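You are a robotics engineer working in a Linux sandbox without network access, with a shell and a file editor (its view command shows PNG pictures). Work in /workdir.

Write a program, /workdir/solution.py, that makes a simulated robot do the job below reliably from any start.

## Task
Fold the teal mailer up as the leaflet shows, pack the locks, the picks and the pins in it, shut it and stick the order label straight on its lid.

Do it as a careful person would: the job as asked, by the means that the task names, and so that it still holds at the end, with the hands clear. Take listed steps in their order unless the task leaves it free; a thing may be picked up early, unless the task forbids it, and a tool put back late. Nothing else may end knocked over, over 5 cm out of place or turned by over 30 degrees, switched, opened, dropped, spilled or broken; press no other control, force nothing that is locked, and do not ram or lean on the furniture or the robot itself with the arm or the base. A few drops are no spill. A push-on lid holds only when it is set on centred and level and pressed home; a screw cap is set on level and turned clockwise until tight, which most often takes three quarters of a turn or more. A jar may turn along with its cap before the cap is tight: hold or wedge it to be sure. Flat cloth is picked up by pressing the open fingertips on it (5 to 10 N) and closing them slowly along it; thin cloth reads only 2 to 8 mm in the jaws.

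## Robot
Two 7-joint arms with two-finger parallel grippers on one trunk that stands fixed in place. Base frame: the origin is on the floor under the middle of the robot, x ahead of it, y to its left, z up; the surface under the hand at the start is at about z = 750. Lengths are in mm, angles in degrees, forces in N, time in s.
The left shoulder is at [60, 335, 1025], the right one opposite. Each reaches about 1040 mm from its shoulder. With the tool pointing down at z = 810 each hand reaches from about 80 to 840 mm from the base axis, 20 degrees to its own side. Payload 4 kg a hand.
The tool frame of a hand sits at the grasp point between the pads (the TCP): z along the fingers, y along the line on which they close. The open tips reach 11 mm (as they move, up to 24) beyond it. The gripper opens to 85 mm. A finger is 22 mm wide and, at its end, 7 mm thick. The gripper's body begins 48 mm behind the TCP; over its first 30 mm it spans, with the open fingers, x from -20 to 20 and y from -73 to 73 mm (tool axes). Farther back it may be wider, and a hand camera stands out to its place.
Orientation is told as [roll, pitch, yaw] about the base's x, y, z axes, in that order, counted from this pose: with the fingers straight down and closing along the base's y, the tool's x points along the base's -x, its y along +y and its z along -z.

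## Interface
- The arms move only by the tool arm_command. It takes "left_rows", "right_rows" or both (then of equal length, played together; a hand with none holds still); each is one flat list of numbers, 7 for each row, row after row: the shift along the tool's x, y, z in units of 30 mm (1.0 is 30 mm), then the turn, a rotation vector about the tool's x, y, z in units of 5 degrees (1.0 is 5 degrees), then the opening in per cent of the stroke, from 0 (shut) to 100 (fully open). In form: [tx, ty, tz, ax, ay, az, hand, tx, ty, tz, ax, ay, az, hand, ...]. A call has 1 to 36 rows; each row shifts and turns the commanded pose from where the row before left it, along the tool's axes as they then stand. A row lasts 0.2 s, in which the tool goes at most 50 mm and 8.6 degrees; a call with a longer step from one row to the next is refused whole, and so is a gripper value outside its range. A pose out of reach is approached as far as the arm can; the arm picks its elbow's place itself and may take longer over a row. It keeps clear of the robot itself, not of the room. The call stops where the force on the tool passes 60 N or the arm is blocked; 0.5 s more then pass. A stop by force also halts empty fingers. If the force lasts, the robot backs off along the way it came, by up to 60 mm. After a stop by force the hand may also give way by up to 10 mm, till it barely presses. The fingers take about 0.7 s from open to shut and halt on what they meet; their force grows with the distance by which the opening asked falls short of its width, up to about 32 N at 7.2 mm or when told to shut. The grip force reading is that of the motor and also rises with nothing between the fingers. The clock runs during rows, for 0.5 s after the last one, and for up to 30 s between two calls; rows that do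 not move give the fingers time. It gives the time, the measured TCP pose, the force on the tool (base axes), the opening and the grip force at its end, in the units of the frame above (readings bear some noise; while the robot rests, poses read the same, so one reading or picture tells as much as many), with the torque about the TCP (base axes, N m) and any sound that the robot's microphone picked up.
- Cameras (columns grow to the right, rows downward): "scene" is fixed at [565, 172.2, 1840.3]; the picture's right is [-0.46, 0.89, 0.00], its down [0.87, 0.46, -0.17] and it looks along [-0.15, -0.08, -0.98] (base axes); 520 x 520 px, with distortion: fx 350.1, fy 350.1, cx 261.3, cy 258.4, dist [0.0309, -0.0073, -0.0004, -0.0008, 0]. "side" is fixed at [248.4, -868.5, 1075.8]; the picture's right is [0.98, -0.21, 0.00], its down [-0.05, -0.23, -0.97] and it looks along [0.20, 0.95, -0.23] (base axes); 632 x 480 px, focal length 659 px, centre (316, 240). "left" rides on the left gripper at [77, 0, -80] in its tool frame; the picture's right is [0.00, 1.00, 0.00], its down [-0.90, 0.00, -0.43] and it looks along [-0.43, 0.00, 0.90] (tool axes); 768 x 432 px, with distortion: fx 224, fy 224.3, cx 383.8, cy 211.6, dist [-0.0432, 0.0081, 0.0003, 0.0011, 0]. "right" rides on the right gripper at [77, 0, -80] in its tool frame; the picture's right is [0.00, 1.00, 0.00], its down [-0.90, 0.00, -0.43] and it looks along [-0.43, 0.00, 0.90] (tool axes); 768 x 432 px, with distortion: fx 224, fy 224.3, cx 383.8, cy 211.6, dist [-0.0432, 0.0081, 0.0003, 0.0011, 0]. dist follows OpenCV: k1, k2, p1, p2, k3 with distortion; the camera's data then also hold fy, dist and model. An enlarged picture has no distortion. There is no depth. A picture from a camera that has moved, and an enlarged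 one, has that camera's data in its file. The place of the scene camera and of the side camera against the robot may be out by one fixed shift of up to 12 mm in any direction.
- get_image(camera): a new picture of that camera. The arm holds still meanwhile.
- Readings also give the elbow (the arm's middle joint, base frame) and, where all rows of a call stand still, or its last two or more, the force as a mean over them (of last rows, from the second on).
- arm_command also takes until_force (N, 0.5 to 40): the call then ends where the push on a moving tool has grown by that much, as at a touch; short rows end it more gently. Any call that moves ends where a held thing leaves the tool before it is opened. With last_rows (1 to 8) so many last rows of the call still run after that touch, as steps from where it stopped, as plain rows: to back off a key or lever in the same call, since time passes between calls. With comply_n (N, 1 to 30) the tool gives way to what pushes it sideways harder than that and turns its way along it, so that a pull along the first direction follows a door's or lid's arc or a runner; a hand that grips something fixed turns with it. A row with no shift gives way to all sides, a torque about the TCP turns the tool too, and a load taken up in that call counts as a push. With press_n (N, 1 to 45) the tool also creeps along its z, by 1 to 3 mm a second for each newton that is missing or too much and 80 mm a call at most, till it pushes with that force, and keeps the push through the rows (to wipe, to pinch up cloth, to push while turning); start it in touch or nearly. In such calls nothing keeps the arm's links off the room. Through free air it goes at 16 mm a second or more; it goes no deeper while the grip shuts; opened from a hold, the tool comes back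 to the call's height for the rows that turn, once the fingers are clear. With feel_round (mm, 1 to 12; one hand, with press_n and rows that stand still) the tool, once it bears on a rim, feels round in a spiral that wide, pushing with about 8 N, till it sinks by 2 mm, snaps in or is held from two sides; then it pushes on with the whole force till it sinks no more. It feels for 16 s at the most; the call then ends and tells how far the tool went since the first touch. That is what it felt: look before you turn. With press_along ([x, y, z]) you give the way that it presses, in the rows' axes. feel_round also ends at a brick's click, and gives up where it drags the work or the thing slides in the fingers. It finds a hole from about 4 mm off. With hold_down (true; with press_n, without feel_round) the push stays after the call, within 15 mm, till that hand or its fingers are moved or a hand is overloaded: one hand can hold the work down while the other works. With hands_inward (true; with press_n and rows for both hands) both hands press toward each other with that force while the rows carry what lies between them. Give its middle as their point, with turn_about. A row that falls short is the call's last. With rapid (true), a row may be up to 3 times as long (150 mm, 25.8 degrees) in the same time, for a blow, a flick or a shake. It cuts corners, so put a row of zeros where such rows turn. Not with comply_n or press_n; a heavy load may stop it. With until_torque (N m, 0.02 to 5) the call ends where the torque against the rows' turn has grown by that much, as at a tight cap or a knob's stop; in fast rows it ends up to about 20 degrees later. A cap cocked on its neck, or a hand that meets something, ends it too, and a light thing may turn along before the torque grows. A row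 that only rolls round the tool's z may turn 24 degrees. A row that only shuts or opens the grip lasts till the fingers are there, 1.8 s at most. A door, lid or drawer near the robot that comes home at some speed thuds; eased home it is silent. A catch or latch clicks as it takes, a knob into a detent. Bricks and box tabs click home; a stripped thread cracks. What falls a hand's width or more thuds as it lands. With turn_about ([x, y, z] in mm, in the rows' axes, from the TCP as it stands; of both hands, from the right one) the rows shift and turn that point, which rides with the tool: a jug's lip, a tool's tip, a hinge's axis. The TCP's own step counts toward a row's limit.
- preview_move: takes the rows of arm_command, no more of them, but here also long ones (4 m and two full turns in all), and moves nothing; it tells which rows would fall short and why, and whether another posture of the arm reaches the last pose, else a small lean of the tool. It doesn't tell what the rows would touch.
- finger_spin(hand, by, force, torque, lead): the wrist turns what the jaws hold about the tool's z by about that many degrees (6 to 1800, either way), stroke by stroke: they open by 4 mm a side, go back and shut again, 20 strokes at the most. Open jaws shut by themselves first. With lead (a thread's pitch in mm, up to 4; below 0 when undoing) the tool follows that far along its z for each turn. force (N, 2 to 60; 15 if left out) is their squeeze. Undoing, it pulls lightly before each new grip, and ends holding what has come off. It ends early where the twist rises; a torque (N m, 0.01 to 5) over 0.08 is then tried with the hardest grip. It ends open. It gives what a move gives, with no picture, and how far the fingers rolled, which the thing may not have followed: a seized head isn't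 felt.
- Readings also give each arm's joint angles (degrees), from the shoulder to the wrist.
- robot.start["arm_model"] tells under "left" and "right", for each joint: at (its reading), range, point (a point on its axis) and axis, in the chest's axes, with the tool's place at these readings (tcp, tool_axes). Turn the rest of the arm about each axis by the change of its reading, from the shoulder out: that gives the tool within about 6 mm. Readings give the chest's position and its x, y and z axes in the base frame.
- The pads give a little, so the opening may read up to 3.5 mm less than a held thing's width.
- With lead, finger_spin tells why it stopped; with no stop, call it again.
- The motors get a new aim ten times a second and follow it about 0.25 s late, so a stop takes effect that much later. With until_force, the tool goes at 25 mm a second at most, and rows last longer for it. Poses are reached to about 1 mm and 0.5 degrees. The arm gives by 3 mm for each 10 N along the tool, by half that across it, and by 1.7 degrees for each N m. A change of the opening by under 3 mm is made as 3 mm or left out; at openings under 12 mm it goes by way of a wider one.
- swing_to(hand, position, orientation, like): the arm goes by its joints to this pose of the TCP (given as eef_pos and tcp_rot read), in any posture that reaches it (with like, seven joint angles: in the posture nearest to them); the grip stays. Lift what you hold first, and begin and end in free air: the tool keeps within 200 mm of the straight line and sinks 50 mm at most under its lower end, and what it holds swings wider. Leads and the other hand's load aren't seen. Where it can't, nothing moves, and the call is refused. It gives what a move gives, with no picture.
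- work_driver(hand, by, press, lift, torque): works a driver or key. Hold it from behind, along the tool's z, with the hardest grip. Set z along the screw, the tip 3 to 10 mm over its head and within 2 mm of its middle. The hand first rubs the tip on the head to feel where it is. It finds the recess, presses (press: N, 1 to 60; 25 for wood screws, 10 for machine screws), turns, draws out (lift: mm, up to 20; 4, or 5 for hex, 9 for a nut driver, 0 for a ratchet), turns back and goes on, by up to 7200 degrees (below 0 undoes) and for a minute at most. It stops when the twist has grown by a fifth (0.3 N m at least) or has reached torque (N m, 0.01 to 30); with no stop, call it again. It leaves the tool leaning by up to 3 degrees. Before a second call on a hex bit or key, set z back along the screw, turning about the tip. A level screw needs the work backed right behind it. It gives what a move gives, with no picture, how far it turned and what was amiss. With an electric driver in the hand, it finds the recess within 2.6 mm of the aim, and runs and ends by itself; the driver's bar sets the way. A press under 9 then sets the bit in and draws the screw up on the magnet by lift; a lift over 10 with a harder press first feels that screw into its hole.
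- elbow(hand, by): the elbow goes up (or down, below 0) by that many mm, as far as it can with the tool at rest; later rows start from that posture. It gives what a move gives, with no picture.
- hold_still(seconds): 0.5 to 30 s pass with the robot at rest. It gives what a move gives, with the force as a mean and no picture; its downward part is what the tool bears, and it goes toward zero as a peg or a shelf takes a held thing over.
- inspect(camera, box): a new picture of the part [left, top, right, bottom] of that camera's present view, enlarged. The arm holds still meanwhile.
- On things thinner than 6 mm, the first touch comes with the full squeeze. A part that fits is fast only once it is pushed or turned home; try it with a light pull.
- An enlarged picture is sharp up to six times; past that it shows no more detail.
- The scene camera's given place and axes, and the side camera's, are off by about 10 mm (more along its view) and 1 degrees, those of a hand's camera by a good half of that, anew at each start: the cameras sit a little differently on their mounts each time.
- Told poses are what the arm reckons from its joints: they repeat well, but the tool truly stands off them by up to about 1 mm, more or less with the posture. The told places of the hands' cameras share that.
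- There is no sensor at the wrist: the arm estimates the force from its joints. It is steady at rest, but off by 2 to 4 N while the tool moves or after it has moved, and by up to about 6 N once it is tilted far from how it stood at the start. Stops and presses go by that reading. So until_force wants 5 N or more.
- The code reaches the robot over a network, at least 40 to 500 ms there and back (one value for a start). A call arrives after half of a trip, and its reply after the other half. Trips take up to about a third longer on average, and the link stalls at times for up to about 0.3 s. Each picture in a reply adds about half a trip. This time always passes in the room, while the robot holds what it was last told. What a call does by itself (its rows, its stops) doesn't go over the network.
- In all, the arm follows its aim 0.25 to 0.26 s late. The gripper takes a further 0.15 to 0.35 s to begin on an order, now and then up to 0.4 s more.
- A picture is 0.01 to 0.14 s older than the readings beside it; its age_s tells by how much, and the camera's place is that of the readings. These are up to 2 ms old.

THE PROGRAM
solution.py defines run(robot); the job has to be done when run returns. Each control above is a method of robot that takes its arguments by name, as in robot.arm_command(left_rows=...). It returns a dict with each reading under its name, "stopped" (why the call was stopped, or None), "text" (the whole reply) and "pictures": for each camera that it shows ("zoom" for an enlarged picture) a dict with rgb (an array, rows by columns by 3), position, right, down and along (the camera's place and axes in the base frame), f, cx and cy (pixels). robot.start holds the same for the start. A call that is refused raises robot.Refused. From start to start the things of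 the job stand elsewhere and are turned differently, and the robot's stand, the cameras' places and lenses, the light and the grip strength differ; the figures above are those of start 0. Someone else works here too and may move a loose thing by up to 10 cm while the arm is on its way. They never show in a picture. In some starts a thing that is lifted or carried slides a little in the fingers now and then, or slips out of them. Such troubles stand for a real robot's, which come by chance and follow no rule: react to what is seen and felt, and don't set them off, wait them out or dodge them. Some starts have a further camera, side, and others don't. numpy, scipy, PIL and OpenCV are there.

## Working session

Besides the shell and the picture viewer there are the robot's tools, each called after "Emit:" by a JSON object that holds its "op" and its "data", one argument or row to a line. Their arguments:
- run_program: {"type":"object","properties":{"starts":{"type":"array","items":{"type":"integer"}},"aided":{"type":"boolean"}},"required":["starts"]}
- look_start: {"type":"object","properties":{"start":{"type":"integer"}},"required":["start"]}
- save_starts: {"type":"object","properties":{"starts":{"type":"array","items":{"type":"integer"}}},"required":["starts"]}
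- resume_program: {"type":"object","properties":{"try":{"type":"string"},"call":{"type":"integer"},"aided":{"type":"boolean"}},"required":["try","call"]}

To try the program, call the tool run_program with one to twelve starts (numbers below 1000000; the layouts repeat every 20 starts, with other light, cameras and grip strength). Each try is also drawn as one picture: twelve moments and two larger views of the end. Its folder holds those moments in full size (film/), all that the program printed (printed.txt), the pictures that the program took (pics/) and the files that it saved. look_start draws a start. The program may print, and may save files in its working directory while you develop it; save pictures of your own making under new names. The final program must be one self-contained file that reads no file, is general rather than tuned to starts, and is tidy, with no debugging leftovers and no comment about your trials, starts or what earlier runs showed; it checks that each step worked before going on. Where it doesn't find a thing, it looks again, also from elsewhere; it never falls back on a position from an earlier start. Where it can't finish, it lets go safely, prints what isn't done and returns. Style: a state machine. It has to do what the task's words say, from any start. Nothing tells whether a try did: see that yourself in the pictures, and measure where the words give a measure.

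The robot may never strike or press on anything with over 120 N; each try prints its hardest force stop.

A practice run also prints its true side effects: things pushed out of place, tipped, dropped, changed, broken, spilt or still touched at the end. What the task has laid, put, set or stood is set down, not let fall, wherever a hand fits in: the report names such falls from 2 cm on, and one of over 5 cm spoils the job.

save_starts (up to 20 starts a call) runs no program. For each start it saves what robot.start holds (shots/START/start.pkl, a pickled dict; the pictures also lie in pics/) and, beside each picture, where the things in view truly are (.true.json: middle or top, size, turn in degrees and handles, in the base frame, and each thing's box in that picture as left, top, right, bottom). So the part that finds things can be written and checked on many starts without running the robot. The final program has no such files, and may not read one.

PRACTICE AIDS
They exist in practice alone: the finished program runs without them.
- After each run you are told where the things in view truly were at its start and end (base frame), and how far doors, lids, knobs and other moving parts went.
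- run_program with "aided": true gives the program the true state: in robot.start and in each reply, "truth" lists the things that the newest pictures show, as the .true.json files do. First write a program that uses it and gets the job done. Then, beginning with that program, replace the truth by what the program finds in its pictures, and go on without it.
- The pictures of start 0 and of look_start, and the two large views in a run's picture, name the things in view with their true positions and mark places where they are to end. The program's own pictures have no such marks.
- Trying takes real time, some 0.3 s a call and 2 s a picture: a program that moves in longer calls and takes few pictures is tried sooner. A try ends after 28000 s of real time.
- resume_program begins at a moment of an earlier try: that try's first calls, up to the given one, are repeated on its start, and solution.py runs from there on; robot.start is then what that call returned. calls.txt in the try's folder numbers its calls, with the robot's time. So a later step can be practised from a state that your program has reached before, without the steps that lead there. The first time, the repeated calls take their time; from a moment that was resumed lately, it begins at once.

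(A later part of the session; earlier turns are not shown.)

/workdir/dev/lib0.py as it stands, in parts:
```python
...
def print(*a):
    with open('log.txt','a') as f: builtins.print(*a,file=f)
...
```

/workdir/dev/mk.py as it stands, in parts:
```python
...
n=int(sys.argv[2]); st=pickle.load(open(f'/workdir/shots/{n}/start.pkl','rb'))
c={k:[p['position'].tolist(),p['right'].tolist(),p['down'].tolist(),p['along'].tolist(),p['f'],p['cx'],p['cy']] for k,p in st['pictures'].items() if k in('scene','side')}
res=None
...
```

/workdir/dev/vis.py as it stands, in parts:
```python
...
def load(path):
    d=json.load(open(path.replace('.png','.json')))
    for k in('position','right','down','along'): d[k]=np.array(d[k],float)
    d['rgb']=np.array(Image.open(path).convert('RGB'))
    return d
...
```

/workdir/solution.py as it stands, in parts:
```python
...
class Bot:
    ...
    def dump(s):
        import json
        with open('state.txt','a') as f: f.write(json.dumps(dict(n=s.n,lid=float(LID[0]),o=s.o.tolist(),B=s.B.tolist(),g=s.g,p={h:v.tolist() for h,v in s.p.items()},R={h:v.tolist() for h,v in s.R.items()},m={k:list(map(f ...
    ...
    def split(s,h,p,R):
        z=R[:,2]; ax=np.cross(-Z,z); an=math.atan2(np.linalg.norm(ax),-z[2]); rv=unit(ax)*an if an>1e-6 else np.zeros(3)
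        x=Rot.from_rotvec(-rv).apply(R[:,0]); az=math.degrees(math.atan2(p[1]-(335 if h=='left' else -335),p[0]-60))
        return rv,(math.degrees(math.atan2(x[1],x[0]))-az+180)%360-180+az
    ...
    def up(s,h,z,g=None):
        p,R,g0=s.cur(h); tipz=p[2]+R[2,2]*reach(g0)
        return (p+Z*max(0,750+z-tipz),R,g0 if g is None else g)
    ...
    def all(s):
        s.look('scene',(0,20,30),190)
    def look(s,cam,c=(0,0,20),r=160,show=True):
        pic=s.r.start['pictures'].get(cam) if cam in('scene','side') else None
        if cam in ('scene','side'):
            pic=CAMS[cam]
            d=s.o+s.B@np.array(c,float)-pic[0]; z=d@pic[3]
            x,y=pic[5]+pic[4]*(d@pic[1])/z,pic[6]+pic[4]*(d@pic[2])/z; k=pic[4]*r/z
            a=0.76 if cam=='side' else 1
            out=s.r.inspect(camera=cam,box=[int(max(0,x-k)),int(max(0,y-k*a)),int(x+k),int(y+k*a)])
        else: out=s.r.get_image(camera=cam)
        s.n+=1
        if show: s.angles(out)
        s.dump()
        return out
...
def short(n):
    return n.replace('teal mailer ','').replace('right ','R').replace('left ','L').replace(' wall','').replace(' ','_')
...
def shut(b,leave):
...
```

View /tmp/a.png

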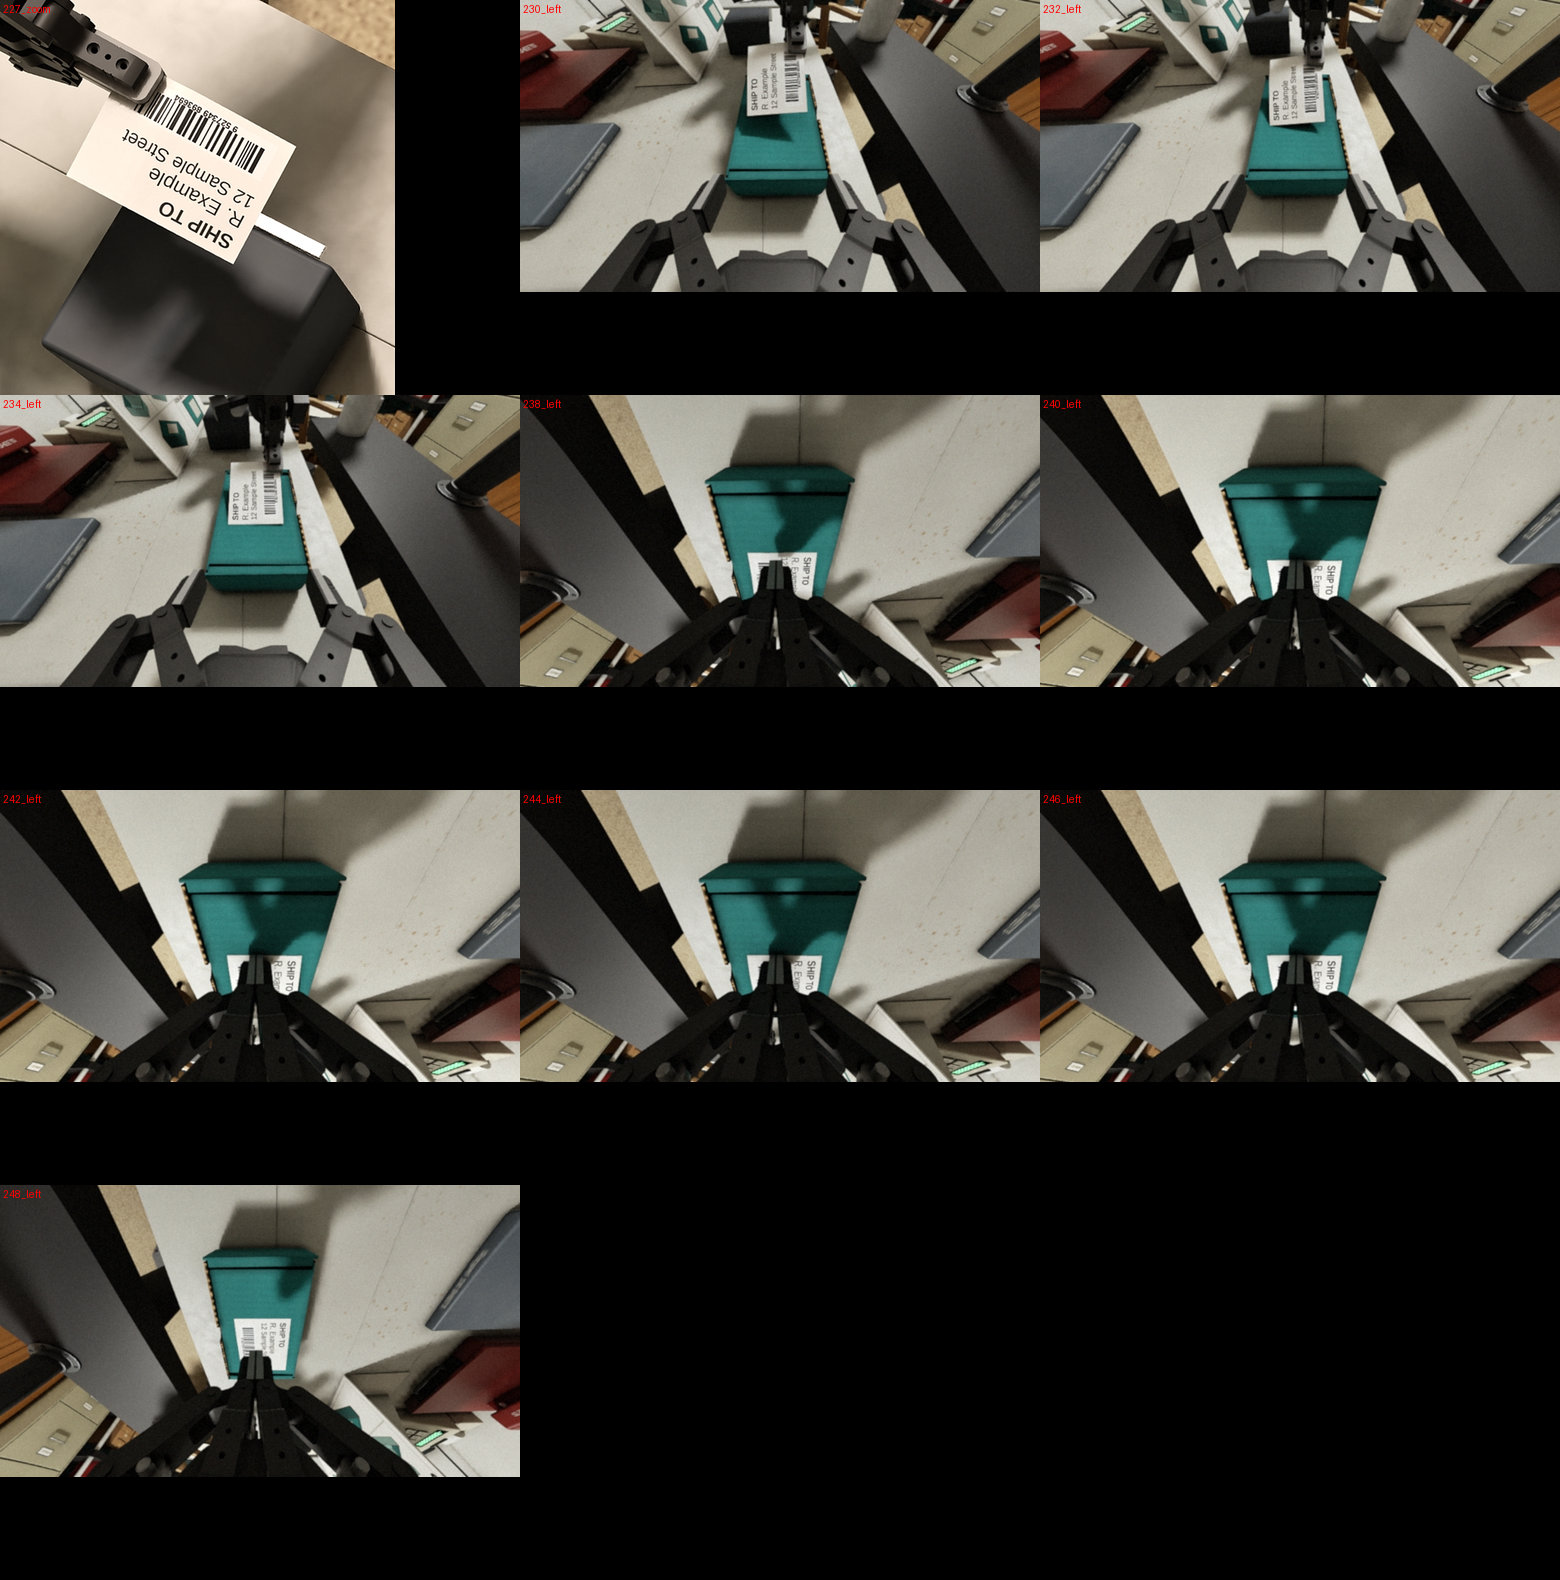

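```bash
cd /workdir; python3 - <<'E'
import pickle,numpy as np
L=pickle.load(open('dev/layouts.pkl','rb'))
names={}
for n in range(20):
    t=L[n]; l=np.array(t['order label']['centre'])
    for k,x in t.items():
        if not k.startswith('teal mailer') and 'centre' in x: names.setdefault(k,[]).append([*(np.array(x['centre'])-[l[0],l[1],750]),x.get('yaw',0),*x.get('size',[0,0,0])])
for k,v in names.items():
    v=np.array(v); 
    if np.abs(v[:,0]).min()<420 and 'key' not in k: print(k,len(v),np.round(v.min(0)[:4]),np.round(v.max(0)[:4]),np.round(v[0,4:]))
for n in range(20):
    t=L[n]; l=np.array(t['order label']['centre']); m=t['teal mailer']; a=np.radians(m['yaw']); c=np.array(m['centre'][:2])+74*np.array([-np.sin(a),np.cos(a)])
    s=f"{n} mid-label {np.round(c-l[:2])} z{m['centre'][2]}"
    for g in('locks','pins','picks'):
        if g in t: p=np.array(t[g]['centre']); d=p[:2]-[60,335]; s+=f" {g}({p[0]:.0f},{p[1]:.0f}) r{np.hypot(*d):.0f} rel{(t[g]['yaw']-np.degrees(np.arctan2(d[1],d[0]))+90)%180-90:.0f}"
    print(s)
E
```

```text
locks 20 [ -67.  615.   17. -131.] [ 84. 796.  17. 178.] [58. 36. 16.]
picks 20 [ -63.  617.   17. -129.] [134. 805.  17. 180.] [56. 38. 16.]
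pins 20 [ -32.  631.   17. -138.] [ 64. 742.  17. 171.] [60. 32. 16.]
order label 20 [  0.   0.  75. -91.] [  0.   0.  75. -89.] [90. 66.  0.]
goods board 16 [ -32.  642.    4. -134.] [ 64. 742.   4. 175.] [130. 220.   9.]
parcel 5 [189. 871.  35. -90.] [228. 884.  35. -90.] [150. 110.  70.]
label cassette 9 [217. 669.  24. -90.] [249. 684.  24. -90.] [86. 72. 48.]
pencil 3 [248. 596.   3. -90.] [249. 609.   3. -90.] [  8.   7. 176.]
label feeder 3 [ 50.   0.  37. -91.] [ 50.   0.  37. -90.] [120. 118.  75.]
mailer leaflet 1 [238. -25. 143. -90.] [238. -25. 143. -90.] [420. 145. 287.]
0 mid-label [ 65. 347.] z751.0 locks(470,456) r427 rel65 pins(401,470) r367 rel52 picks(333,484) r311 rel54
1 mid-label [ 49. 372.] z751.0 locks(349,187) r325 rel23 pins(358,256) r308 rel4 picks(366,326) r306 rel-0
2 mid-label [ 45. 343.] z751.0 locks(351,356) r292 rel-11 pins(338,287) r282 rel-4 picks(325,219) r289 rel19
3 mid-label [ 83. 340.] z751.0 locks(373,282) r317 rel-78 pins(443,281) r387 rel-87 picks(513,280) r456 rel-79
4 mid-label [ 84. 330.] z751.0 locks(543,450) r497 rel-25 pins(525,383) r467 rel-25 picks(507,315) r447 rel-7
5 mid-label [ 92. 391.] z751.0 locks(485,487) r451 rel66 pins(554,479) r515 rel63 picks(624,471) r580 rel74
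6 mid-label [ 90. 339.] z751.0 locks(449,362) r390 rel14 pins(467,294) r409 rel17 picks(484,226) r438 rel34
7 mid-label [ 70. 360.] z751.0 locks(324,264) r273 rel-7 pins(354,327) r294 rel-27 picks(385,391) r330 rel-30
8 mid-label [ 39. 326.] z751.0 locks(464,429) r415 rel61 pins(397,452) r357 rel48 picks(331,474) r305 rel49
9 mid-label [100. 343.] z751.0 locks(367,504) r350 rel-22 pins(372,434) r327 rel-18 picks(376,364) r317 rel4
10 mid-label [ 25. 334.] z751.0 locks(440,478) r406 rel-10 pins(449,408) r396 rel-7 picks(459,339) r399 rel12
11 mid-label [111. 354.] z751.0 locks(592,316) r532 rel51 pins(542,365) r483 rel38 picks(492,413) r439 rel41
12 mid-label [ 44. 322.] z751.0 locks(600,411) r545 rel-63 pins(541,374) r483 rel-67 picks(482,336) r422 rel-53
13 mid-label [ 56. 364.] z751.0 locks(555,316) r495 rel-7 pins(570,384) r512 rel-21 picks(585,453) r538 rel-20
14 mid-label [ 37. 359.] z751.0 locks(521,345) r461 rel84 pins(451,355) r392 rel75 picks(382,365) r323 rel82
15 mid-label [ 34. 337.] z751.0 locks(505,486) r470 rel23 pins(549,432) r499 rel24 picks(593,378) r535 rel39
16 mid-label [ 50. 344.] z751.0 locks(390,174) r367 rel-46 pins(457,193) r422 rel-59 picks(525,212) r481 rel-55
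17 mid-label [ 76. 363.] z751.0 locks(348,236) r305 rel15 pins(357,305) r299 rel-5 picks(365,375) r308 rel-9
18 mid-label [ 24. 381.] z751.0 locks(486,220) r441 rel-73 pins(416,222) r374 rel-77 picks(346,223) r307 rel-65
19 mid-label [104. 359.] z751.0 locks(397,364) r338 rel-7 pins(403,434) r357 rel-25 picks(409,504) r388 rel-26
```

```bash
cd /workdir; python3 - <<'E'
from PIL import Image
import glob
W=Image.new('RGB',(1560,1040))
for i,n in enumerate([2,5,11,16,18,13]):
    f=glob.glob(f'shots/{n}/**/*scene.png',recursive=True)[0]
    W.paste(Image.open(f).convert('RGB').resize((520,520)),((i%3)*520,(i//3)*520))
W.save('/tmp/a.png')
E
```

```text
(no output)
```

View /tmp/a.png

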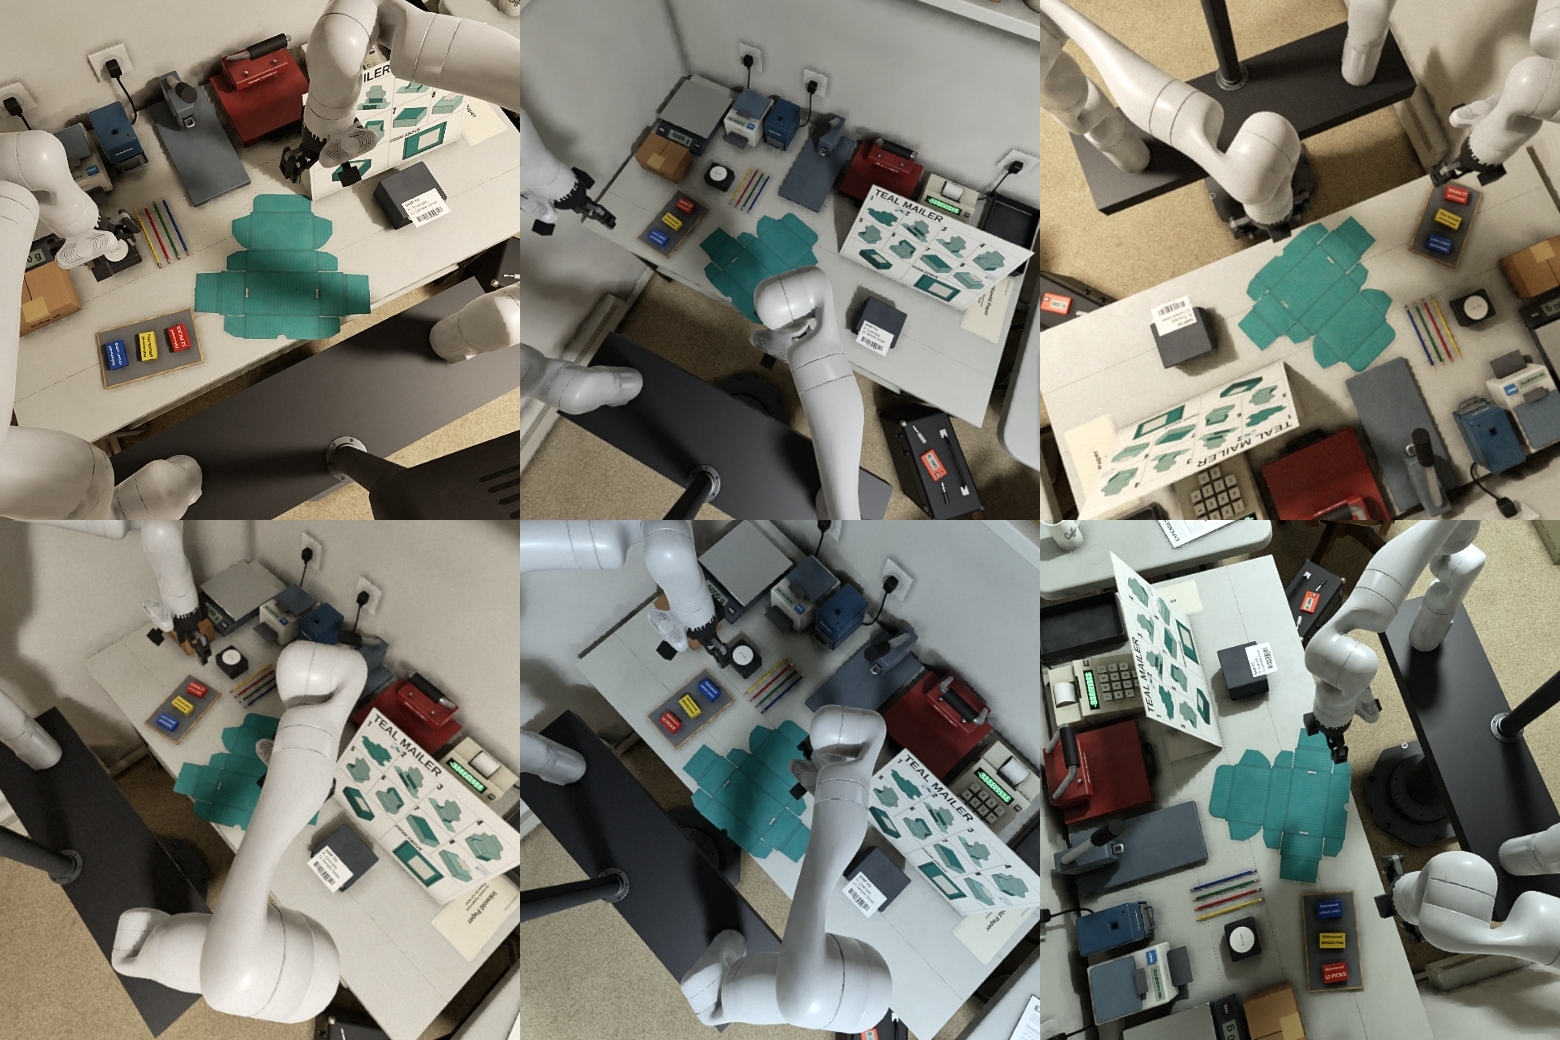

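```bash
mkdir -p /workdir/src; cd /workdir/src; cat > a_base.py <<'E'
"""Fold the teal mailer, pack it, shut it and label it with a two-armed robot.

The job is a state machine (class Job). Things are found by fitting their outlines to
the hand cameras' pictures (class Sight); the arms are driven by fingertip goals (class Arms).

Most goals are given in the mailer's own frame: the origin lies on the bench under the
middle of its floor, u runs to the right, v toward the lid and w up. Lengths are in mm,
angles in degrees, forces in N. `side` is +1 for the right and -1 for the left.
"""
import math
from collections import namedtuple

import cv2
import numpy as np
from scipy.optimize import least_squares
from scipy.spatial.transform import Rotation

U, V, W = np.eye(3)
BENCH_Z = 750.0
HAND = {-1: "left", 1: "right"}


class Setback(Exception):
    """A step did not go as it should."""


# ---------------------------------------------------------------- geometry

def sin(degrees):
    return math.sin(math.radians(degrees))


def cos(degrees):
    return math.cos(math.radians(degrees))


def bearing(vector):
    return math.degrees(math.atan2(vector[1], vector[0]))


def wrap(degrees, period=360.0):
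    return (degrees + period / 2) % period - period / 2


def vec(*parts):
    return np.array(parts, float)


def unit(vector):
    return np.asarray(vector, float) / np.linalg.norm(vector)


def turn(axis, degrees):
    return Rotation.from_rotvec(unit(axis) * math.radians(degrees)).as_matrix()


def spin(rotvec):
    return Rotation.from_rotvec(rotvec).as_matrix()


def rotvec(matrix):
    return Rotation.from_matrix(matrix).as_rotvec()


def ramp(at, *keys):
    """Piecewise linear function through the (argument, value) keys."""
    return float(np.interp(at, *zip(*keys)))


def leaning(to_u, to_v, camera):
    """Tool axes of a hand that leans by so many degrees toward +u and +v, its camera toward `camera`."""
    lean = math.hypot(to_u, to_v)
    z = -W * cos(lean) - (unit([to_u, to_v, 0]) * sin(lean) if lean else 0)
    x = unit(camera - z * (z @ camera))
    return np.column_stack([x, np.cross(z, x), z])


class Frame:
    """An upright frame on the bench; yaw is the bearing of its u axis."""

    def __init__(self, x, y, z, yaw):
        self.origin, self.yaw, self.axes = vec(x, y, z), yaw, turn(W, yaw)

    def to_base(self, points):
        return self.origin + np.asarray(points, float) @ self.axes.T

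    def to_local(self, points):
        return (np.asarray(points, float) - self.origin) @ self.axes

    def moved(self, shift, by=0.0):
        return Frame(*self.to_base(shift), self.yaw + by)


E
cat > b_arms.py <<'E'
# ---------------------------------------------------------------- arms

# A goal for the middle of the fingertips: place, tool axes, gap of the jaws, force to exert.
Aim = namedtuple("Aim", "tip axes gap push", defaults=(0.0, None))
# A commanded pose of the TCP in the base frame.
Pose = namedtuple("Pose", "tcp axes gap")

STROKE = 85.0
FINGERS_DOWN = np.diag([-1.0, 1.0, -1.0])
SHOULDER = {"left": vec(60, 335, 1025), "right": vec(60, -335, 1025)}
UPPER_ARM, FOREARM, WRIST_TO_TCP = 421.0, 314.0, 310.0
MAX_ROWS, MAX_SHIFT, MAX_TURN = 36, 45.0, 8.0


def finger_reach(gap):
    """How far the fingertips stand beyond the TCP; they advance on an arc as they shut."""
    return math.sqrt(57.5 ** 2 - (gap / 2 - 5.5) ** 2) - 33.0


def regapped(aim, gap):
    """The aim that leaves the hand where it is and only changes the gap."""
    return aim._replace(tip=aim.tip + aim.axes[:, 2] * (finger_reach(gap) - finger_reach(aim.gap)), gap=gap)


def shifted(aim, shift):
    return aim._replace(tip=np.add(aim.tip, shift))


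def drawn_back(aim, by):
    return shifted(aim, -by * aim.axes[:, 2])


def pushing(aim, *force):
    return aim._replace(push=vec(*force))


class Arms:
    """Turns fingertip goals into rows for arm_command and keeps track of the commanded poses."""

    def __init__(self, robot):
        self.robot, self.reply, self.clicks = robot, robot.start, 0
        self.poses = {hand: self.measured(hand) for hand in SHOULDER}

    def measured(self, hand):
        axes = Rotation.from_euler("xyz", self.reply[hand + "_tcp_rot"], degrees=True).as_matrix() @ FINGERS_DOWN
        return Pose(vec(*self.reply[hand + "_eef_pos"]), axes, min(max(self.gap(hand), 0.0), STROKE))

    def gap(self, hand):
        return self.reply[hand + "_opening"]

    def tip(self, hand, frame):
        """Where the fingertips really are, whatever they push on."""
        pose = self.measured(hand)
        return frame.to_local(pose.tcp + pose.axes[:, 2] * finger_reach(pose.gap))

    def pose(self, hand, frame, aim):
        """The pose to command: the aim, plus what the arm will give under the aim's push."""
        axes, tip = frame.axes @ aim.axes, frame.to_base(aim.tip)
        along = axes[:, 2]
        tcp = tip - along * finger_reach(aim.gap)
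        if aim.push is None:
            return Pose(tcp, axes, aim.gap)
        force = frame.axes @ aim.push
        shoulder, wrist = SHOULDER[hand], tcp - WRIST_TO_TCP * along
        span, out = np.clip(np.linalg.norm(wrist - shoulder), 150, 730), unit(wrist - shoulder)
        foot = (UPPER_ARM ** 2 - FOREARM ** 2 + span ** 2) / (2 * span)
        elbow = shoulder + out * foot + unit(W - out * out[2]) * math.sqrt(max(UPPER_ARM ** 2 - foot ** 2, 1))
        across = unit(np.cross(elbow - shoulder, wrist - elbow))
        joints = ((shoulder, W, 1030), (shoulder, across, 1030), (shoulder, unit(elbow - shoulder), 1030),
                  (elbow, across, 1030), (wrist, unit(wrist - elbow), 700),
                  (wrist, unit(np.cross(wrist - elbow, along) + 1e-6 * across), 700))
        give, twist = 0.15 * (force + along * (along @ force)), np.zeros(3)
        for place, axis, stiffness in joints:
            bend = axis * (axis @ np.cross(tip - place, force)) / (1000 * stiffness)
            give, twist = give + np.cross(bend, tcp - place), twist + bend
        return Pose(tcp + give, spin(twist) @ axes, aim.gap)

    @staticmethod
    def row_count(start, end, step):
        angle = math.degrees(np.linalg.norm(rotvec(start.axes.T @ end.axes)))
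        return max(1, math.ceil(np.linalg.norm(end.tcp - start.tcp) / step - 1e-6), math.ceil(angle / MAX_TURN))

    @staticmethod
    def line(start, end, count):
        by = rotvec(start.axes.T @ end.axes)
        return [Pose(start.tcp + (end.tcp - start.tcp) * t, start.axes @ spin(by * t), end.gap)
                for t in np.arange(1, count + 1) / count]

    @staticmethod
    def lean_and_bearing(hand, pose):
        """Splits the axes into a lean and the camera's bearing, counted so that the wrist does not wind up."""
        along = pose.axes[:, 2]
        axis = np.cross(-W, along)
        angle = math.atan2(np.linalg.norm(axis), -along[2])
        lean = unit(axis) * angle if angle > 1e-6 else np.zeros(3)
        outward = bearing(pose.tcp - SHOULDER[hand])
        return lean, outward + wrap(bearing(spin(-lean) @ pose.axes[:, 0]) - outward)

    def flight(self, hand, start, end, height):
        """Poses that rise to the height, cross over to the end and only then sink to it."""
        def raised(pose):
            return pose._replace(tcp=pose.tcp + W * max(0, height - pose.tcp[2] - pose.axes[2, 2] * finger_reach(pose.gap)))
        first, last = raised(start), raised(end)
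        (lean0, bearing0), (lean1, bearing1) = self.lean_and_bearing(hand, first), self.lean_and_bearing(hand, last)
        angle = math.degrees(np.linalg.norm(lean1 - lean0)) + abs(bearing1 - bearing0)
        count = max(1, math.ceil(np.linalg.norm(last.tcp - first.tcp) / MAX_SHIFT), math.ceil(angle / MAX_TURN))
        path = self.line(start, first, self.row_count(start, first, MAX_SHIFT))
        for t in np.arange(1, count + 1) / count:
            axes = spin(lean0 + (lean1 - lean0) * t) @ turn(W, bearing0 + (bearing1 - bearing0) * t + 180) @ FINGERS_DOWN
            path.append(Pose(first.tcp + (last.tcp - first.tcp) * t, axes, end.gap))
        return path + self.line(last, end, self.row_count(last, end, MAX_SHIFT))

    @staticmethod
    def rows(start, path):
        rows = []
        for pose in path:
            rows += [*(start.axes.T @ (pose.tcp - start.tcp) / 30), *(np.degrees(rotvec(start.axes.T @ pose.axes)) / 5),
                     min(max(100 * pose.gap / STROKE, 0), 100)]
            start = pose
        return [float(number) for number in rows]

    def play(self, paths):
        """Plays the hands' poses row by row, side by side; raises Setback if that is cut short."""
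        length = max(map(len, paths.values()))
        paths = {hand: path + path[-1:] * (length - len(path)) for hand, path in paths.items()}
        for first in range(0, length, MAX_ROWS):
            parts = {hand: path[first:first + MAX_ROWS] for hand, path in paths.items()}
            self.reply = self.robot.arm_command(**{hand + "_rows": self.rows(self.poses[hand], part)
                                                   for hand, part in parts.items()})
            self.clicks += "click" in self.reply["text"]
            trouble = self.reply["stopped"] or ("out of reach" in self.reply["text"] and "a pose is out of reach")
            for hand, part in parts.items():
                self.poses[hand] = self.measured(hand)._replace(gap=self.poses[hand].gap) if trouble else part[-1]
            if trouble:
                raise Setback(trouble)

    def move(self, frame, step=MAX_SHIFT, **aims):
        """Takes each named hand along straight lines through its aims, in step with the other."""
        paths, now = {hand: [] for hand in aims}, dict(self.poses)
        for index in range(max(map(len, aims.values()))):
            goals = {hand: self.pose(hand, frame, route[min(index, len(route) - 1)]) for hand, route in aims.items()}
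            count = max(self.row_count(now[hand], goal, step) for hand, goal in goals.items())
            for hand, goal in goals.items():
                paths[hand] += self.line(now[hand], goal, count)
            now = goals
        self.play(paths)

    def fly(self, frame, height=0.0, **aims):
        """Takes each named hand through free air, with its fingertips at least so high, to its aim."""
        self.play({hand: self.flight(hand, self.poses[hand], self.pose(hand, frame, aim), frame.origin[2] + height)
                   for hand, aim in aims.items()})

    def unwind(self, height):
        """Lifts both hands and rolls the last joints to the middle of their range."""
        paths = {}
        for hand, start in self.poses.items():
            model = self.robot.start["arm_model"][hand]
            sense = np.sign(np.dot(model["axis"][6], model["tool_axes"][2]))
            roll = -sense * self.reply[hand + "_joint angles"][6]
            top = Pose(start.tcp + W * max(0, height - start.tcp[2]), start.axes, STROKE)
            count = math.ceil(abs(roll) / 22) + 1
            paths[hand] = self.line(start, top, self.row_count(start, top, MAX_SHIFT))
            paths[hand] += [top._replace(axes=top.axes @ turn(W, roll * t)) for t in np.arange(1, count + 1) / count]
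        self.play(paths)

    def wait(self, seconds):
        self.reply = self.robot.hold_still(seconds=seconds)
        self.clicks += "click" in self.reply["text"]


E
cat > c_sight.py <<'E'
# ---------------------------------------------------------------- shapes

CARD = 2.7
HALF = CARD / 2
# A flat convex piece: its outline and, for a flap, its parent, a point of its crease and the way it points.
Panel = namedtuple("Panel", "outline parent crease outward", defaults=(None, None, None))


def mirrored(half):
    return half + [(-u, v) for u, v in reversed(half)]


def mailer_panels():
    """The die-cut blank as it lies flat."""
    panels = {
        "floor": Panel(mirrored([(88, -51.5), (88, 51.5)])),
        "front": Panel(mirrored([(85, -51.5), (85, -106.5)]), "floor", (0, -51.5), -V),
        "back": Panel(mirrored([(85, 51.5), (85, 107)]), "floor", (0, 51.5), V),
        "lid": Panel(mirrored([(77.5, 107), (77.5, 207)]), "back", (0, 107), V),
        "tuck": Panel(mirrored([(73, 207), (73, 237), (57, 255)]), "lid", (0, 207), V),
    }
    for side, name in HAND.items():
        def flap(outline, parent, crease):
            return Panel([(side * u, v) for u, v in outline], parent, (side * crease, 0), side * U)
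        ear = [(85, 54.7), (85, 105), (108, 103.7), (133, 89), (133, 54.7)]
        wing = [(77.5, 110), (93, 115), (110, 131.5), (123.5, 152), (123.5, 185), (77.5, 201)]
        panels[name + " front ear"] = flap([(u, -v) for u, v in ear], "front", 85)
        panels[name + " back ear"] = flap(ear, "back", 85)
        panels[name + " wing"] = flap(wing, "lid", 77.5)
        panels[name + " outer"] = flap([(88, -53.5), (88, 53.5), (143.4, 53.5), (143.4, -53.5)], "floor", 88)
        panels[name + " top"] = flap([(143.4, -52), (143.4, 52), (150, 52), (150, -52)], name + " outer", 143.4)
        panels[name + " inner"] = flap([(150, -49.5), (150, 49.5), (204.5, 46.3), (204.5, -46.3)], name + " top", 150)
    return panels


def block_panels(length, width, height):
    """The top of a block and its four sides, hung from the top's edges."""
    a, b = length / 2, width / 2
    panels = {"top": Panel(mirrored([(a, -b), (a, b)]))}
    for sign in (-1, 1):
        panels[f"end{sign}"] = Panel([(sign * u, v) for u, v in ((a, -b), (a, b), (a + height, b), (a + height, -b))],
                                     "top", (sign * a, 0), sign * U)
        panels[f"side{sign}"] = Panel(mirrored([(a, sign * b), (a, sign * (b + height))]), "top", (0, sign * b), sign * V)
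    return panels


class Thing:
    """Hinged panels of one colour. The state holds x, y, z, yaw and the angle of each flap."""

    def __init__(self, name, colour, panels, thickness=0.0, spacing=8.0, folded=0.0):
        self.name, self.colour, self.panels, self.thickness = name, colour, panels, thickness
        self.state = dict(x=0.0, y=0.0, z=BENCH_Z, yaw=0.0, **{key: folded for key in list(panels)[1:]})
        self.corners = {key: np.pad(np.array(panel.outline, float), ((0, 0), (0, 1))) for key, panel in panels.items()}
        self.rims = {key: self.rim(corners, spacing) for key, corners in self.corners.items()}

    @staticmethod
    def rim(corners, spacing):
        """Points along an outline, clear of its corners, with the direction of the edge and its outward normal."""
        samples = []
        for a, b in zip(corners, np.roll(corners, -1, 0)):
            length, along = np.linalg.norm(b - a), unit(b - a)
            normal = np.cross(along, W)
            normal *= np.sign(normal @ (a - corners.mean(0)))
            count = max(1, round((length - 8) / spacing))
            samples += [(a + along * (4 + (length - 8) * (i + 0.5) / count), along, normal) for i in range(count)]
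        return np.array(samples).transpose(1, 0, 2)

    @property
    def frame(self):
        return Frame(*(self.state[key] for key in ("x", "y", "z", "yaw")))

    @frame.setter
    def frame(self, frame):
        self.state.update(zip(("x", "y", "z", "yaw"), (*frame.origin, frame.yaw)))

    def placements(self, state):
        """Rotation and offset that take each panel from the flat drawing to the base frame."""
        placed = {}
        for key, panel in self.panels.items():
            if panel.parent is None:
                placed[key] = turn(W, state["yaw"]), vec(state["x"], state["y"], state["z"] + self.thickness / 2)
            else:
                axes, offset = placed[panel.parent]
                fold, crease = turn(np.cross(panel.outward, W), state[key]), vec(*panel.crease, 0)
                placed[key] = axes @ fold, offset + axes @ (crease - fold @ crease)
        return placed

    def silhouette(self, view):
        """The rim points that the view shows against the background.

        Returns for each its panel, its place on that panel and the outward normal in the picture."""
        faces, found = [], []
        for key, (axes, offset) in self.placements(self.state).items():
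            middle = offset + axes @ self.corners[key].mean(0)
            face = W * math.copysign(self.thickness / 2, axes[:, 2] @ (view.position - middle))
            faces.append(view.ideal(offset + (self.corners[key] + face) @ axes.T))
            points, along, normals = self.rims[key]
            placed = offset + (points + face) @ axes.T
            outward = view.normals(view.ideal, placed, along @ axes.T, normals @ axes.T)
            found.append((np.full(len(points), key), points + face, view.ideal(placed) + 3 * outward,
                          view.normals(view.project, placed, along @ axes.T, normals @ axes.T), view.shows(placed)))
        keys, points, beyond, normals, keep = map(np.concatenate, zip(*found))
        for face in faces:
            edges, offsets = np.roll(face, -1, 0) - face, beyond[:, None] - face
            sides = edges[:, 0] * offsets[..., 1] - edges[:, 1] * offsets[..., 0]
            keep &= ~((sides > 0).all(1) | (sides < 0).all(1))
        return keys[keep], points[keep], normals[keep]

    def place(self, state, keys, points):
        placed = np.empty_like(points)
        for key, (axes, offset) in self.placements(state).items():
            mine = keys == key
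            placed[mine] = offset + points[mine] @ axes.T
        return placed


# ---------------------------------------------------------------- sight

def colour_map(rgb, colour):
    """How strongly each pixel has the colour, whatever its brightness."""
    r, g, b = rgb.transpose(2, 0, 1)
    if colour == "bright":
        return np.log(rgb.mean(2) + 12) / 2.2
    excess = {"teal": lambda: np.minimum(g, b) - r - abs(g - b) / 2,
              "not teal": lambda: r + abs(g - b) / 2 - np.minimum(g, b),
              "red": lambda: r - np.maximum(g, b) - abs(g - b) / 2,
              "blue": lambda: 1.3 * (b - np.maximum(r, g)),
              "yellow": lambda: np.minimum(r, g) - b - abs(r - g) / 2}[colour]()
    return excess / (rgb.max(2) + 25)


class View:
    """One picture, with its camera's place and the error of that camera's mount (shift, then turn)."""

    def __init__(self, picture, mount):
        self.rgb, self.mount, self.maps = np.asarray(picture["rgb"], np.float32), mount, {}
        self.position = vec(*picture["position"])
        self.axes = np.array([picture[key] for key in ("right", "down", "along")], float)
        self.focal = vec(picture["f"], picture.get("fy", picture["f"]))
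        self.centre = vec(picture["cx"], picture["cy"]) - 0.5
        self.lens = picture.get("dist", [0.0] * 5)

    def ideal(self, points):
        """Pixel offsets from the centre as a lens without distortion would give them."""
        seen = ((points - self.position) @ self.axes.T - self.mount[:3]) @ spin(np.radians(self.mount[3:]))
        return self.focal * seen[..., :2] / np.maximum(seen[..., 2:], 1.0)

    def project(self, points):
        x, y = np.moveaxis(np.clip(self.ideal(points) / self.focal, -3, 3), -1, 0)
        k1, k2, p1, p2, k3 = self.lens
        r2 = x * x + y * y
        radial = 1 + r2 * (k1 + r2 * (k2 + r2 * k3))
        return self.centre + self.focal * np.stack([x * radial + 2 * p1 * x * y + p2 * (r2 + 2 * x * x),
                                                    y * radial + 2 * p2 * x * y + p1 * (r2 + 2 * y * y)], -1)

    def shows(self, points):
        pixels = self.project(points)
        inside = (pixels > 4).all(-1) & (pixels < vec(*self.rgb.shape[1::-1]) - 5).all(-1)
        return inside & (np.abs(self.ideal(points) / self.focal) < 2.2).all(-1)

    @staticmethod
    def normals(projection, points, along, outward):
        at = projection(points)
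        normals = (projection(points + along) - at)[:, ::-1] * (1, -1)
        normals *= np.where(((projection(points + outward) - at) * normals).sum(1) < 0, -1, 1)[:, None]
        return normals / (np.linalg.norm(normals, axis=1, keepdims=True) + 1e-9)

    def sample(self, colour, pixels):
        if colour not in self.maps:
            self.maps[colour] = cv2.GaussianBlur(colour_map(self.rgb, colour), (0, 0), 0.7)
        flat = pixels.reshape(-1, 2).astype(np.float32)
        grid = np.pad(flat, ((0, -len(flat) % 1024), (0, 0))).reshape(-1, 1024, 2)
        values = cv2.remap(self.maps[colour], grid, None, cv2.INTER_LINEAR, borderMode=cv2.BORDER_REPLICATE)
        return values.ravel()[:len(flat)].reshape(pixels.shape[:-1])

    def edges(self, colour, pixels, normals, reach):
        """Where the colour ends along each normal within so many pixels, and whether it does."""
        steps = np.arange(-reach - 2, reach + 2.1, 0.5)
        profile = self.sample(colour, pixels[:, None] + steps[:, None] * normals[:, None])
        fall = profile[:, :-6] - profile[:, 6:]
        best = fall[:, 1:-1].argmax(1) + 1
        before, peak, after = (fall[np.arange(len(fall)), best + k] for k in (-1, 0, 1))
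        offset = steps[best + 3] + 0.25 * (before - after) / np.minimum(before - 2 * peak + after, -1e-6)
        return pixels + offset[:, None] * normals, (peak > 0.16) & (peak >= before) & (peak >= after)


Match = namedtuple("Match", "view keys points normals targets")


class Sight:
    """Finds things by fitting their silhouettes to the edges in pictures."""

    def __init__(self, robot):
        self.robot = robot
        self.mounts = {camera: np.zeros(6) for camera in ("left", "right", "scene")}

    def view(self, camera, reply=None):
        reply = reply or self.robot.get_image(camera=camera)
        return View(reply["pictures"][camera], self.mounts[camera])

    @staticmethod
    def matches(thing, views, reach):
        """Pairs silhouette points with nearby edges; also tells how many points there were."""
        found, total = [], 0
        for view in views:
            keys, points, normals = thing.silhouette(view)
            if len(keys):
                targets, good = view.edges(thing.colour, view.project(thing.place(thing.state, keys, points)), normals, reach)
                found.append(Match(view, keys[good], points[good], normals[good], targets[good]))
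                total += len(keys)
        return found, total

    @staticmethod
    def misses(thing, state, matches):
        return np.concatenate([((m.view.project(thing.place(state, m.keys, m.points)) - m.targets) * m.normals).sum(1)
                               for m in matches] + [np.zeros(0)])

    def fit(self, thing, views, doubts, reaches=(6, 3, 2), cameras=()):
        """Adjusts the parts of the state named in doubts, and the mounts of the cameras, to the views.

        Returns the share of the silhouette that then lies on an edge."""
        names = list(doubts)
        start = np.concatenate([[thing.state[name] for name in names], [0.0], np.zeros(6 * len(cameras))])
        spread = np.concatenate([[doubts[name] for name in names], [0.4], np.tile([6, 6, 6, 0.7, 0.7, 0.7], len(cameras))])
        values = start.copy()
        for index, camera in enumerate(cameras):
            values[len(names) + 1 + 6 * index:][:6] = self.mounts[camera]

        def adopt(trial):
            thing.state.update(zip(names, map(float, trial)))
            for number, name in enumerate(cameras):
                self.mounts[name][:] = trial[len(names) + 1 + 6 * number:][:6]

        for reach in reaches:
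            matches, _ = self.matches(thing, views, reach)

            def residuals(trial):
                adopt(trial)
                miss = self.misses(thing, thing.state, matches) + trial[len(names)]
                softened = np.sign(miss) * np.sqrt(np.log1p((miss / (0.3 * reach)) ** 2)) * 0.3 * reach
                return np.concatenate([softened, (trial - start) / spread])

            values = least_squares(residuals, values, x_scale=spread, max_nfev=12).x
            adopt(values)
        matches, total = self.matches(thing, views, 2)
        return np.sum(np.abs(self.misses(thing, thing.state, matches) + values[len(names)]) < 1.2) / max(total, 1)

    @staticmethod
    def search(thing, views, radius, turns, step, pivot=(0, 0, 0)):
        """Moves the thing to the shift and turn about the pivot at which most of its outline has an edge."""
        pivot = thing.frame.to_base(pivot)
        span = np.arange(-radius, radius + 0.1, step)
        shifts = np.stack(np.meshgrid(span, span, [0.0]), -1).reshape(-1, 3)
        scores = np.zeros((len(turns), len(shifts)))
        for view in views:
            keys, points, normals = thing.silhouette(view)
            if not len(keys):
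                continue
            pick = slice(None, None, len(keys) // 70 + 1)
            placed = thing.place(thing.state, keys[pick], points[pick])
            # The shift along the bench that moves each point outward in the picture.
            outward = np.stack([((view.project(placed + axis) - view.project(placed)) * normals[pick]).sum(1)
                                for axis in (U, V, np.zeros(3))], 1)
            outward *= step / (np.linalg.norm(outward, axis=1, keepdims=True) + 1e-9)
            for index, by in enumerate(turns):
                inner, outer = (view.sample(thing.colour, view.project(
                    pivot + (placed + way * outward - pivot) @ turn(W, by).T + shifts[:, None])) for way in (-1, 1))
                scores[index] += np.clip(inner - outer, -0.35, 0.35).mean(1)
        index, place = np.unravel_index(scores.argmax(), scores.shape)
        frame = thing.frame
        thing.frame = Frame(*(pivot + turn(W, turns[index]) @ (frame.origin - pivot) + shifts[place]), frame.yaw + turns[index])

    @staticmethod
    def bench_map(views, colour, z, cell=4.0):
        """The colour as seen on a level plane: a grid of points and, for each view, its strength there (nan if unseen)."""
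        grid = np.stack(np.meshgrid(np.arange(120, 900, cell), np.arange(-750, 800, cell), [z], indexing="ij"), -1)[:, :, 0]
        return grid, np.array([np.where(view.shows(grid), view.sample(colour, view.project(grid)), np.nan) for view in views])


E
cat > d_job.py <<'E'
# ---------------------------------------------------------------- the job

BLANK_MIDDLE = vec(0, 74, 0)


class Job:
    def __init__(self, robot):
        self.robot, self.arms, self.sight = robot, Arms(robot), Sight(robot)
        self.box = Thing("mailer", "teal", mailer_panels(), CARD)

    def survey(self):
        views = [self.sight.view(camera, self.robot.start) for camera in ("left", "right", "scene")]
        grid, teal = self.sight.bench_map(views, "teal", BENCH_Z)
        cover = cv2.GaussianBlur((np.nan_to_num(teal).max(0) > 0.3).astype(np.float32), (0, 0), 20)
        middle = Frame(*grid.reshape(-1, 3)[cover.argmax()], -90)
        self.arms.unwind(BENCH_Z + 320)
        views = views[:2]
        for stance in (lambda s: Aim(vec(150 * s, 0, 240), leaning(0, 0, V), STROKE),
                       lambda s: Aim(vec(130 * s, -30, 140), leaning(0, 0, s * U), STROKE),
                       lambda s: Aim(vec(150 * s, -30, 120), leaning(35 * s, 0, -s * U), STROKE)):
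            self.arms.fly(middle, **{hand: stance(side) for side, hand in HAND.items()})
            views += [self.sight.view(hand) for hand in HAND.values()]
        self.views, self.middle = views, middle
E
cat > ../dev/hook.py <<'E'

# ======== dev hook
import json as _json, builtins as _b, sys as _sys
np.set_printoptions(precision=1,suppress=True,linewidth=200)
def LOG(*a):
    with open('log.txt','a') as f: _b.print(*a,file=f)
def _short(n): return n.replace('teal mailer ','').replace('right ','R').replace('left ','L').replace(' wall','').replace(' ','_')
class Spy:
    def __init__(s,r): s.r=r; s.start=r.start; s.Refused=r.Refused; s.n=0; s.seen={}; s.job=None; s.truth={}; s.note(r.start,'start')
    def note(s,out,name):
        t={_short(x['name']):x for x in out.get('truth') or []}; s.truth.update(t)
        if out.get('pictures'):
            import pickle
            pk={k:{**v,'rgb':cv2.imencode('.png',np.asarray(v['rgb'],np.uint8))[1]} for k,v in out['pictures'].items() if k!='side'}
            j=s.job
            pickle.dump(dict(pics=pk,truth=dict(s.truth),state=dict(j.box.state) if j else None,mounts={k:v.copy() for k,v in j.sight.mounts.items()} if j else None,where=s.where()),open(f'view{s.n:03d}.pkl','wb'))
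        txt=[]; j=s.job
        for k,x in t.items():
            if k=='teal_mailer' and j:
                c=j.box.frame.to_local(x['centre']); st=f"box({c[0]:.0f},{c[1]:.0f},{c[2]:.0f};{wrap(x['yaw']-j.box.frame.yaw):.0f})".replace('-0','0')+(f" tilt{x['tilt']}" if x['tilt'] else '')
                key=(tuple(x['centre']),x['yaw'],x['tilt'])
                o=s.seen.get(k)
                if o is None or np.abs(np.subtract(o[0],key[0])).max()>1.5 or abs(o[1]-key[1])>1.5: txt.append(st); s.seen[k]=key
            elif 'now' in x and x['name'].startswith('teal'):
                if abs(s.seen.get(k,0)-x['now'])>=2.5: txt.append(f"{k}={x['now']:.0f}"); s.seen[k]=x['now']
        return ' '.join(sorted(txt))
    def where(s):
        f=_sys._getframe(); out=[]
        while f:
            if isinstance(f.f_locals.get('self'),Job) and f.f_code.co_name not in('run','<lambda>','<listcomp>'): out.append(f.f_code.co_name)
            f=f.f_back
        return '.'.join(out[::-1][-2:])
    def __getattr__(s,name):
        def call(**kw):
            out=getattr(s.r,name)(**kw); s.n+=1; j=s.job; txt=f'#{s.n} {s.where()}'
            if name=='arm_command':
                old=j.arms.reply; j.arms.reply=out
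                for h in SHOULDER:
                    if h+'_rows' in kw:
                        t=j.arms.tip(h,j.box.frame); F=j.box.frame.axes.T@out[h+'_wrist_force']; g=kw[h+'_rows'][-1]*.85
                        txt+=f" {h[0]}[{t[0]:.0f} {t[1]:.0f} {t[2]:.0f}]"+(f" F({F[0]:.0f} {F[1]:.0f} {F[2]:.0f})" if np.abs(F).max()>4.5 else '')+(f" op{out[h+'_opening']:.1f}" if out[h+'_opening']>g+1 and g<75 else '')
                        q=out[h+'_joint angles']
                        if max(abs(q[k]) for k in (0,2,4,6))>160 or q[3]>139 or q[3]<12 or abs(q[5])>110: txt+=f' q{np.round(q).astype(int).tolist()}'
                j.arms.reply=old
            else: txt+=' '+{'get_image':'look','hold_still':'wait'}.get(name,name)
            extra=[l[:170] for l in out['text'].split('\n') if not l.startswith(('left_','right_','chest','time_s','left joints','right joints'))] if name!='get_image' else []
            tr=s.note(out,name)
            if name=='arm_command' or extra or tr: LOG(txt,'|',tr,*extra)
            if j: s.snap()
            return out
        return call
    def snap(s): pass
def run(robot):
    spy=Spy(robot); job=Job(spy); spy.job=job
    try: main(job,spy)
    except Setback as e: LOG('SETBACK',e)
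    LOG('time',job.arms.reply['time_s'])
E
cat > ../dev/mk2.py <<'E'
import sys,glob
src=''.join(open(f).read() for f in sorted(glob.glob('/workdir/src/[a-z]_*.py')))
if len(sys.argv)>1: src+=open('/workdir/dev/hook.py').read()+open(f'/workdir/dev/{sys.argv[1]}.py').read()
open('/workdir/solution.py','w').write(src)
compile(src,'solution.py','exec')
E
cat > ../dev/m1.py <<'E'
def main(job,spy):
    job.survey(); LOG(job.middle.origin, spy.truth['teal_mailer']['centre'])
E
cd ..; python3 dev/mk2.py m1; python3 - <<'E'
import pickle,numpy as np
for n in (0,1):
    s=pickle.load(open(f'/workdir/shots/{n}/start.pkl','rb'))
    print({k:(v if k!='rgb' else v.dtype) for k,v in s['pictures']['left'].items() if k not in('position','right','down','along')})
    m=s['arm_model']['left']; print(m['axis'][6],m['tool_axes'],m['at'])
E
```

```text
{'f': 224.0, 'cx': 383.8, 'cy': 211.6, 'fy': 224.3, 'dist': array([-0.0432,  0.0081,  0.0003,  0.0011,  0.    ]), 'model': 'radial', 'age_s': 0.09, 'rgb': dtype('uint8')}
[-0.0001, 0.0003, -1.0] [[-1.0, -0.001, 0.0001], [-0.001, 1.0, 0.0003], [-0.0001, 0.0003, -1.0]] [3.71, 17.83, 41.14, 81.43, -11.65, 85.06, -143.0]
{'f': 224.0, 'cx': 383.8, 'cy': 211.6, 'fy': 224.3, 'dist': array([-0.0432,  0.0081,  0.0003,  0.0011,  0.    ]), 'model': 'radial', 'age_s': 0.044, 'rgb': dtype('uint8')}
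[0.0005, -0.0005, -1.0] [[-1.0, -0.0001, -0.0005], [-0.0001, 1.0, -0.0005], [0.0005, -0.0005, -1.0]] [-11.53, 27.12, -40.75, 85.11, 17.98, 74.4, 149.05]
```

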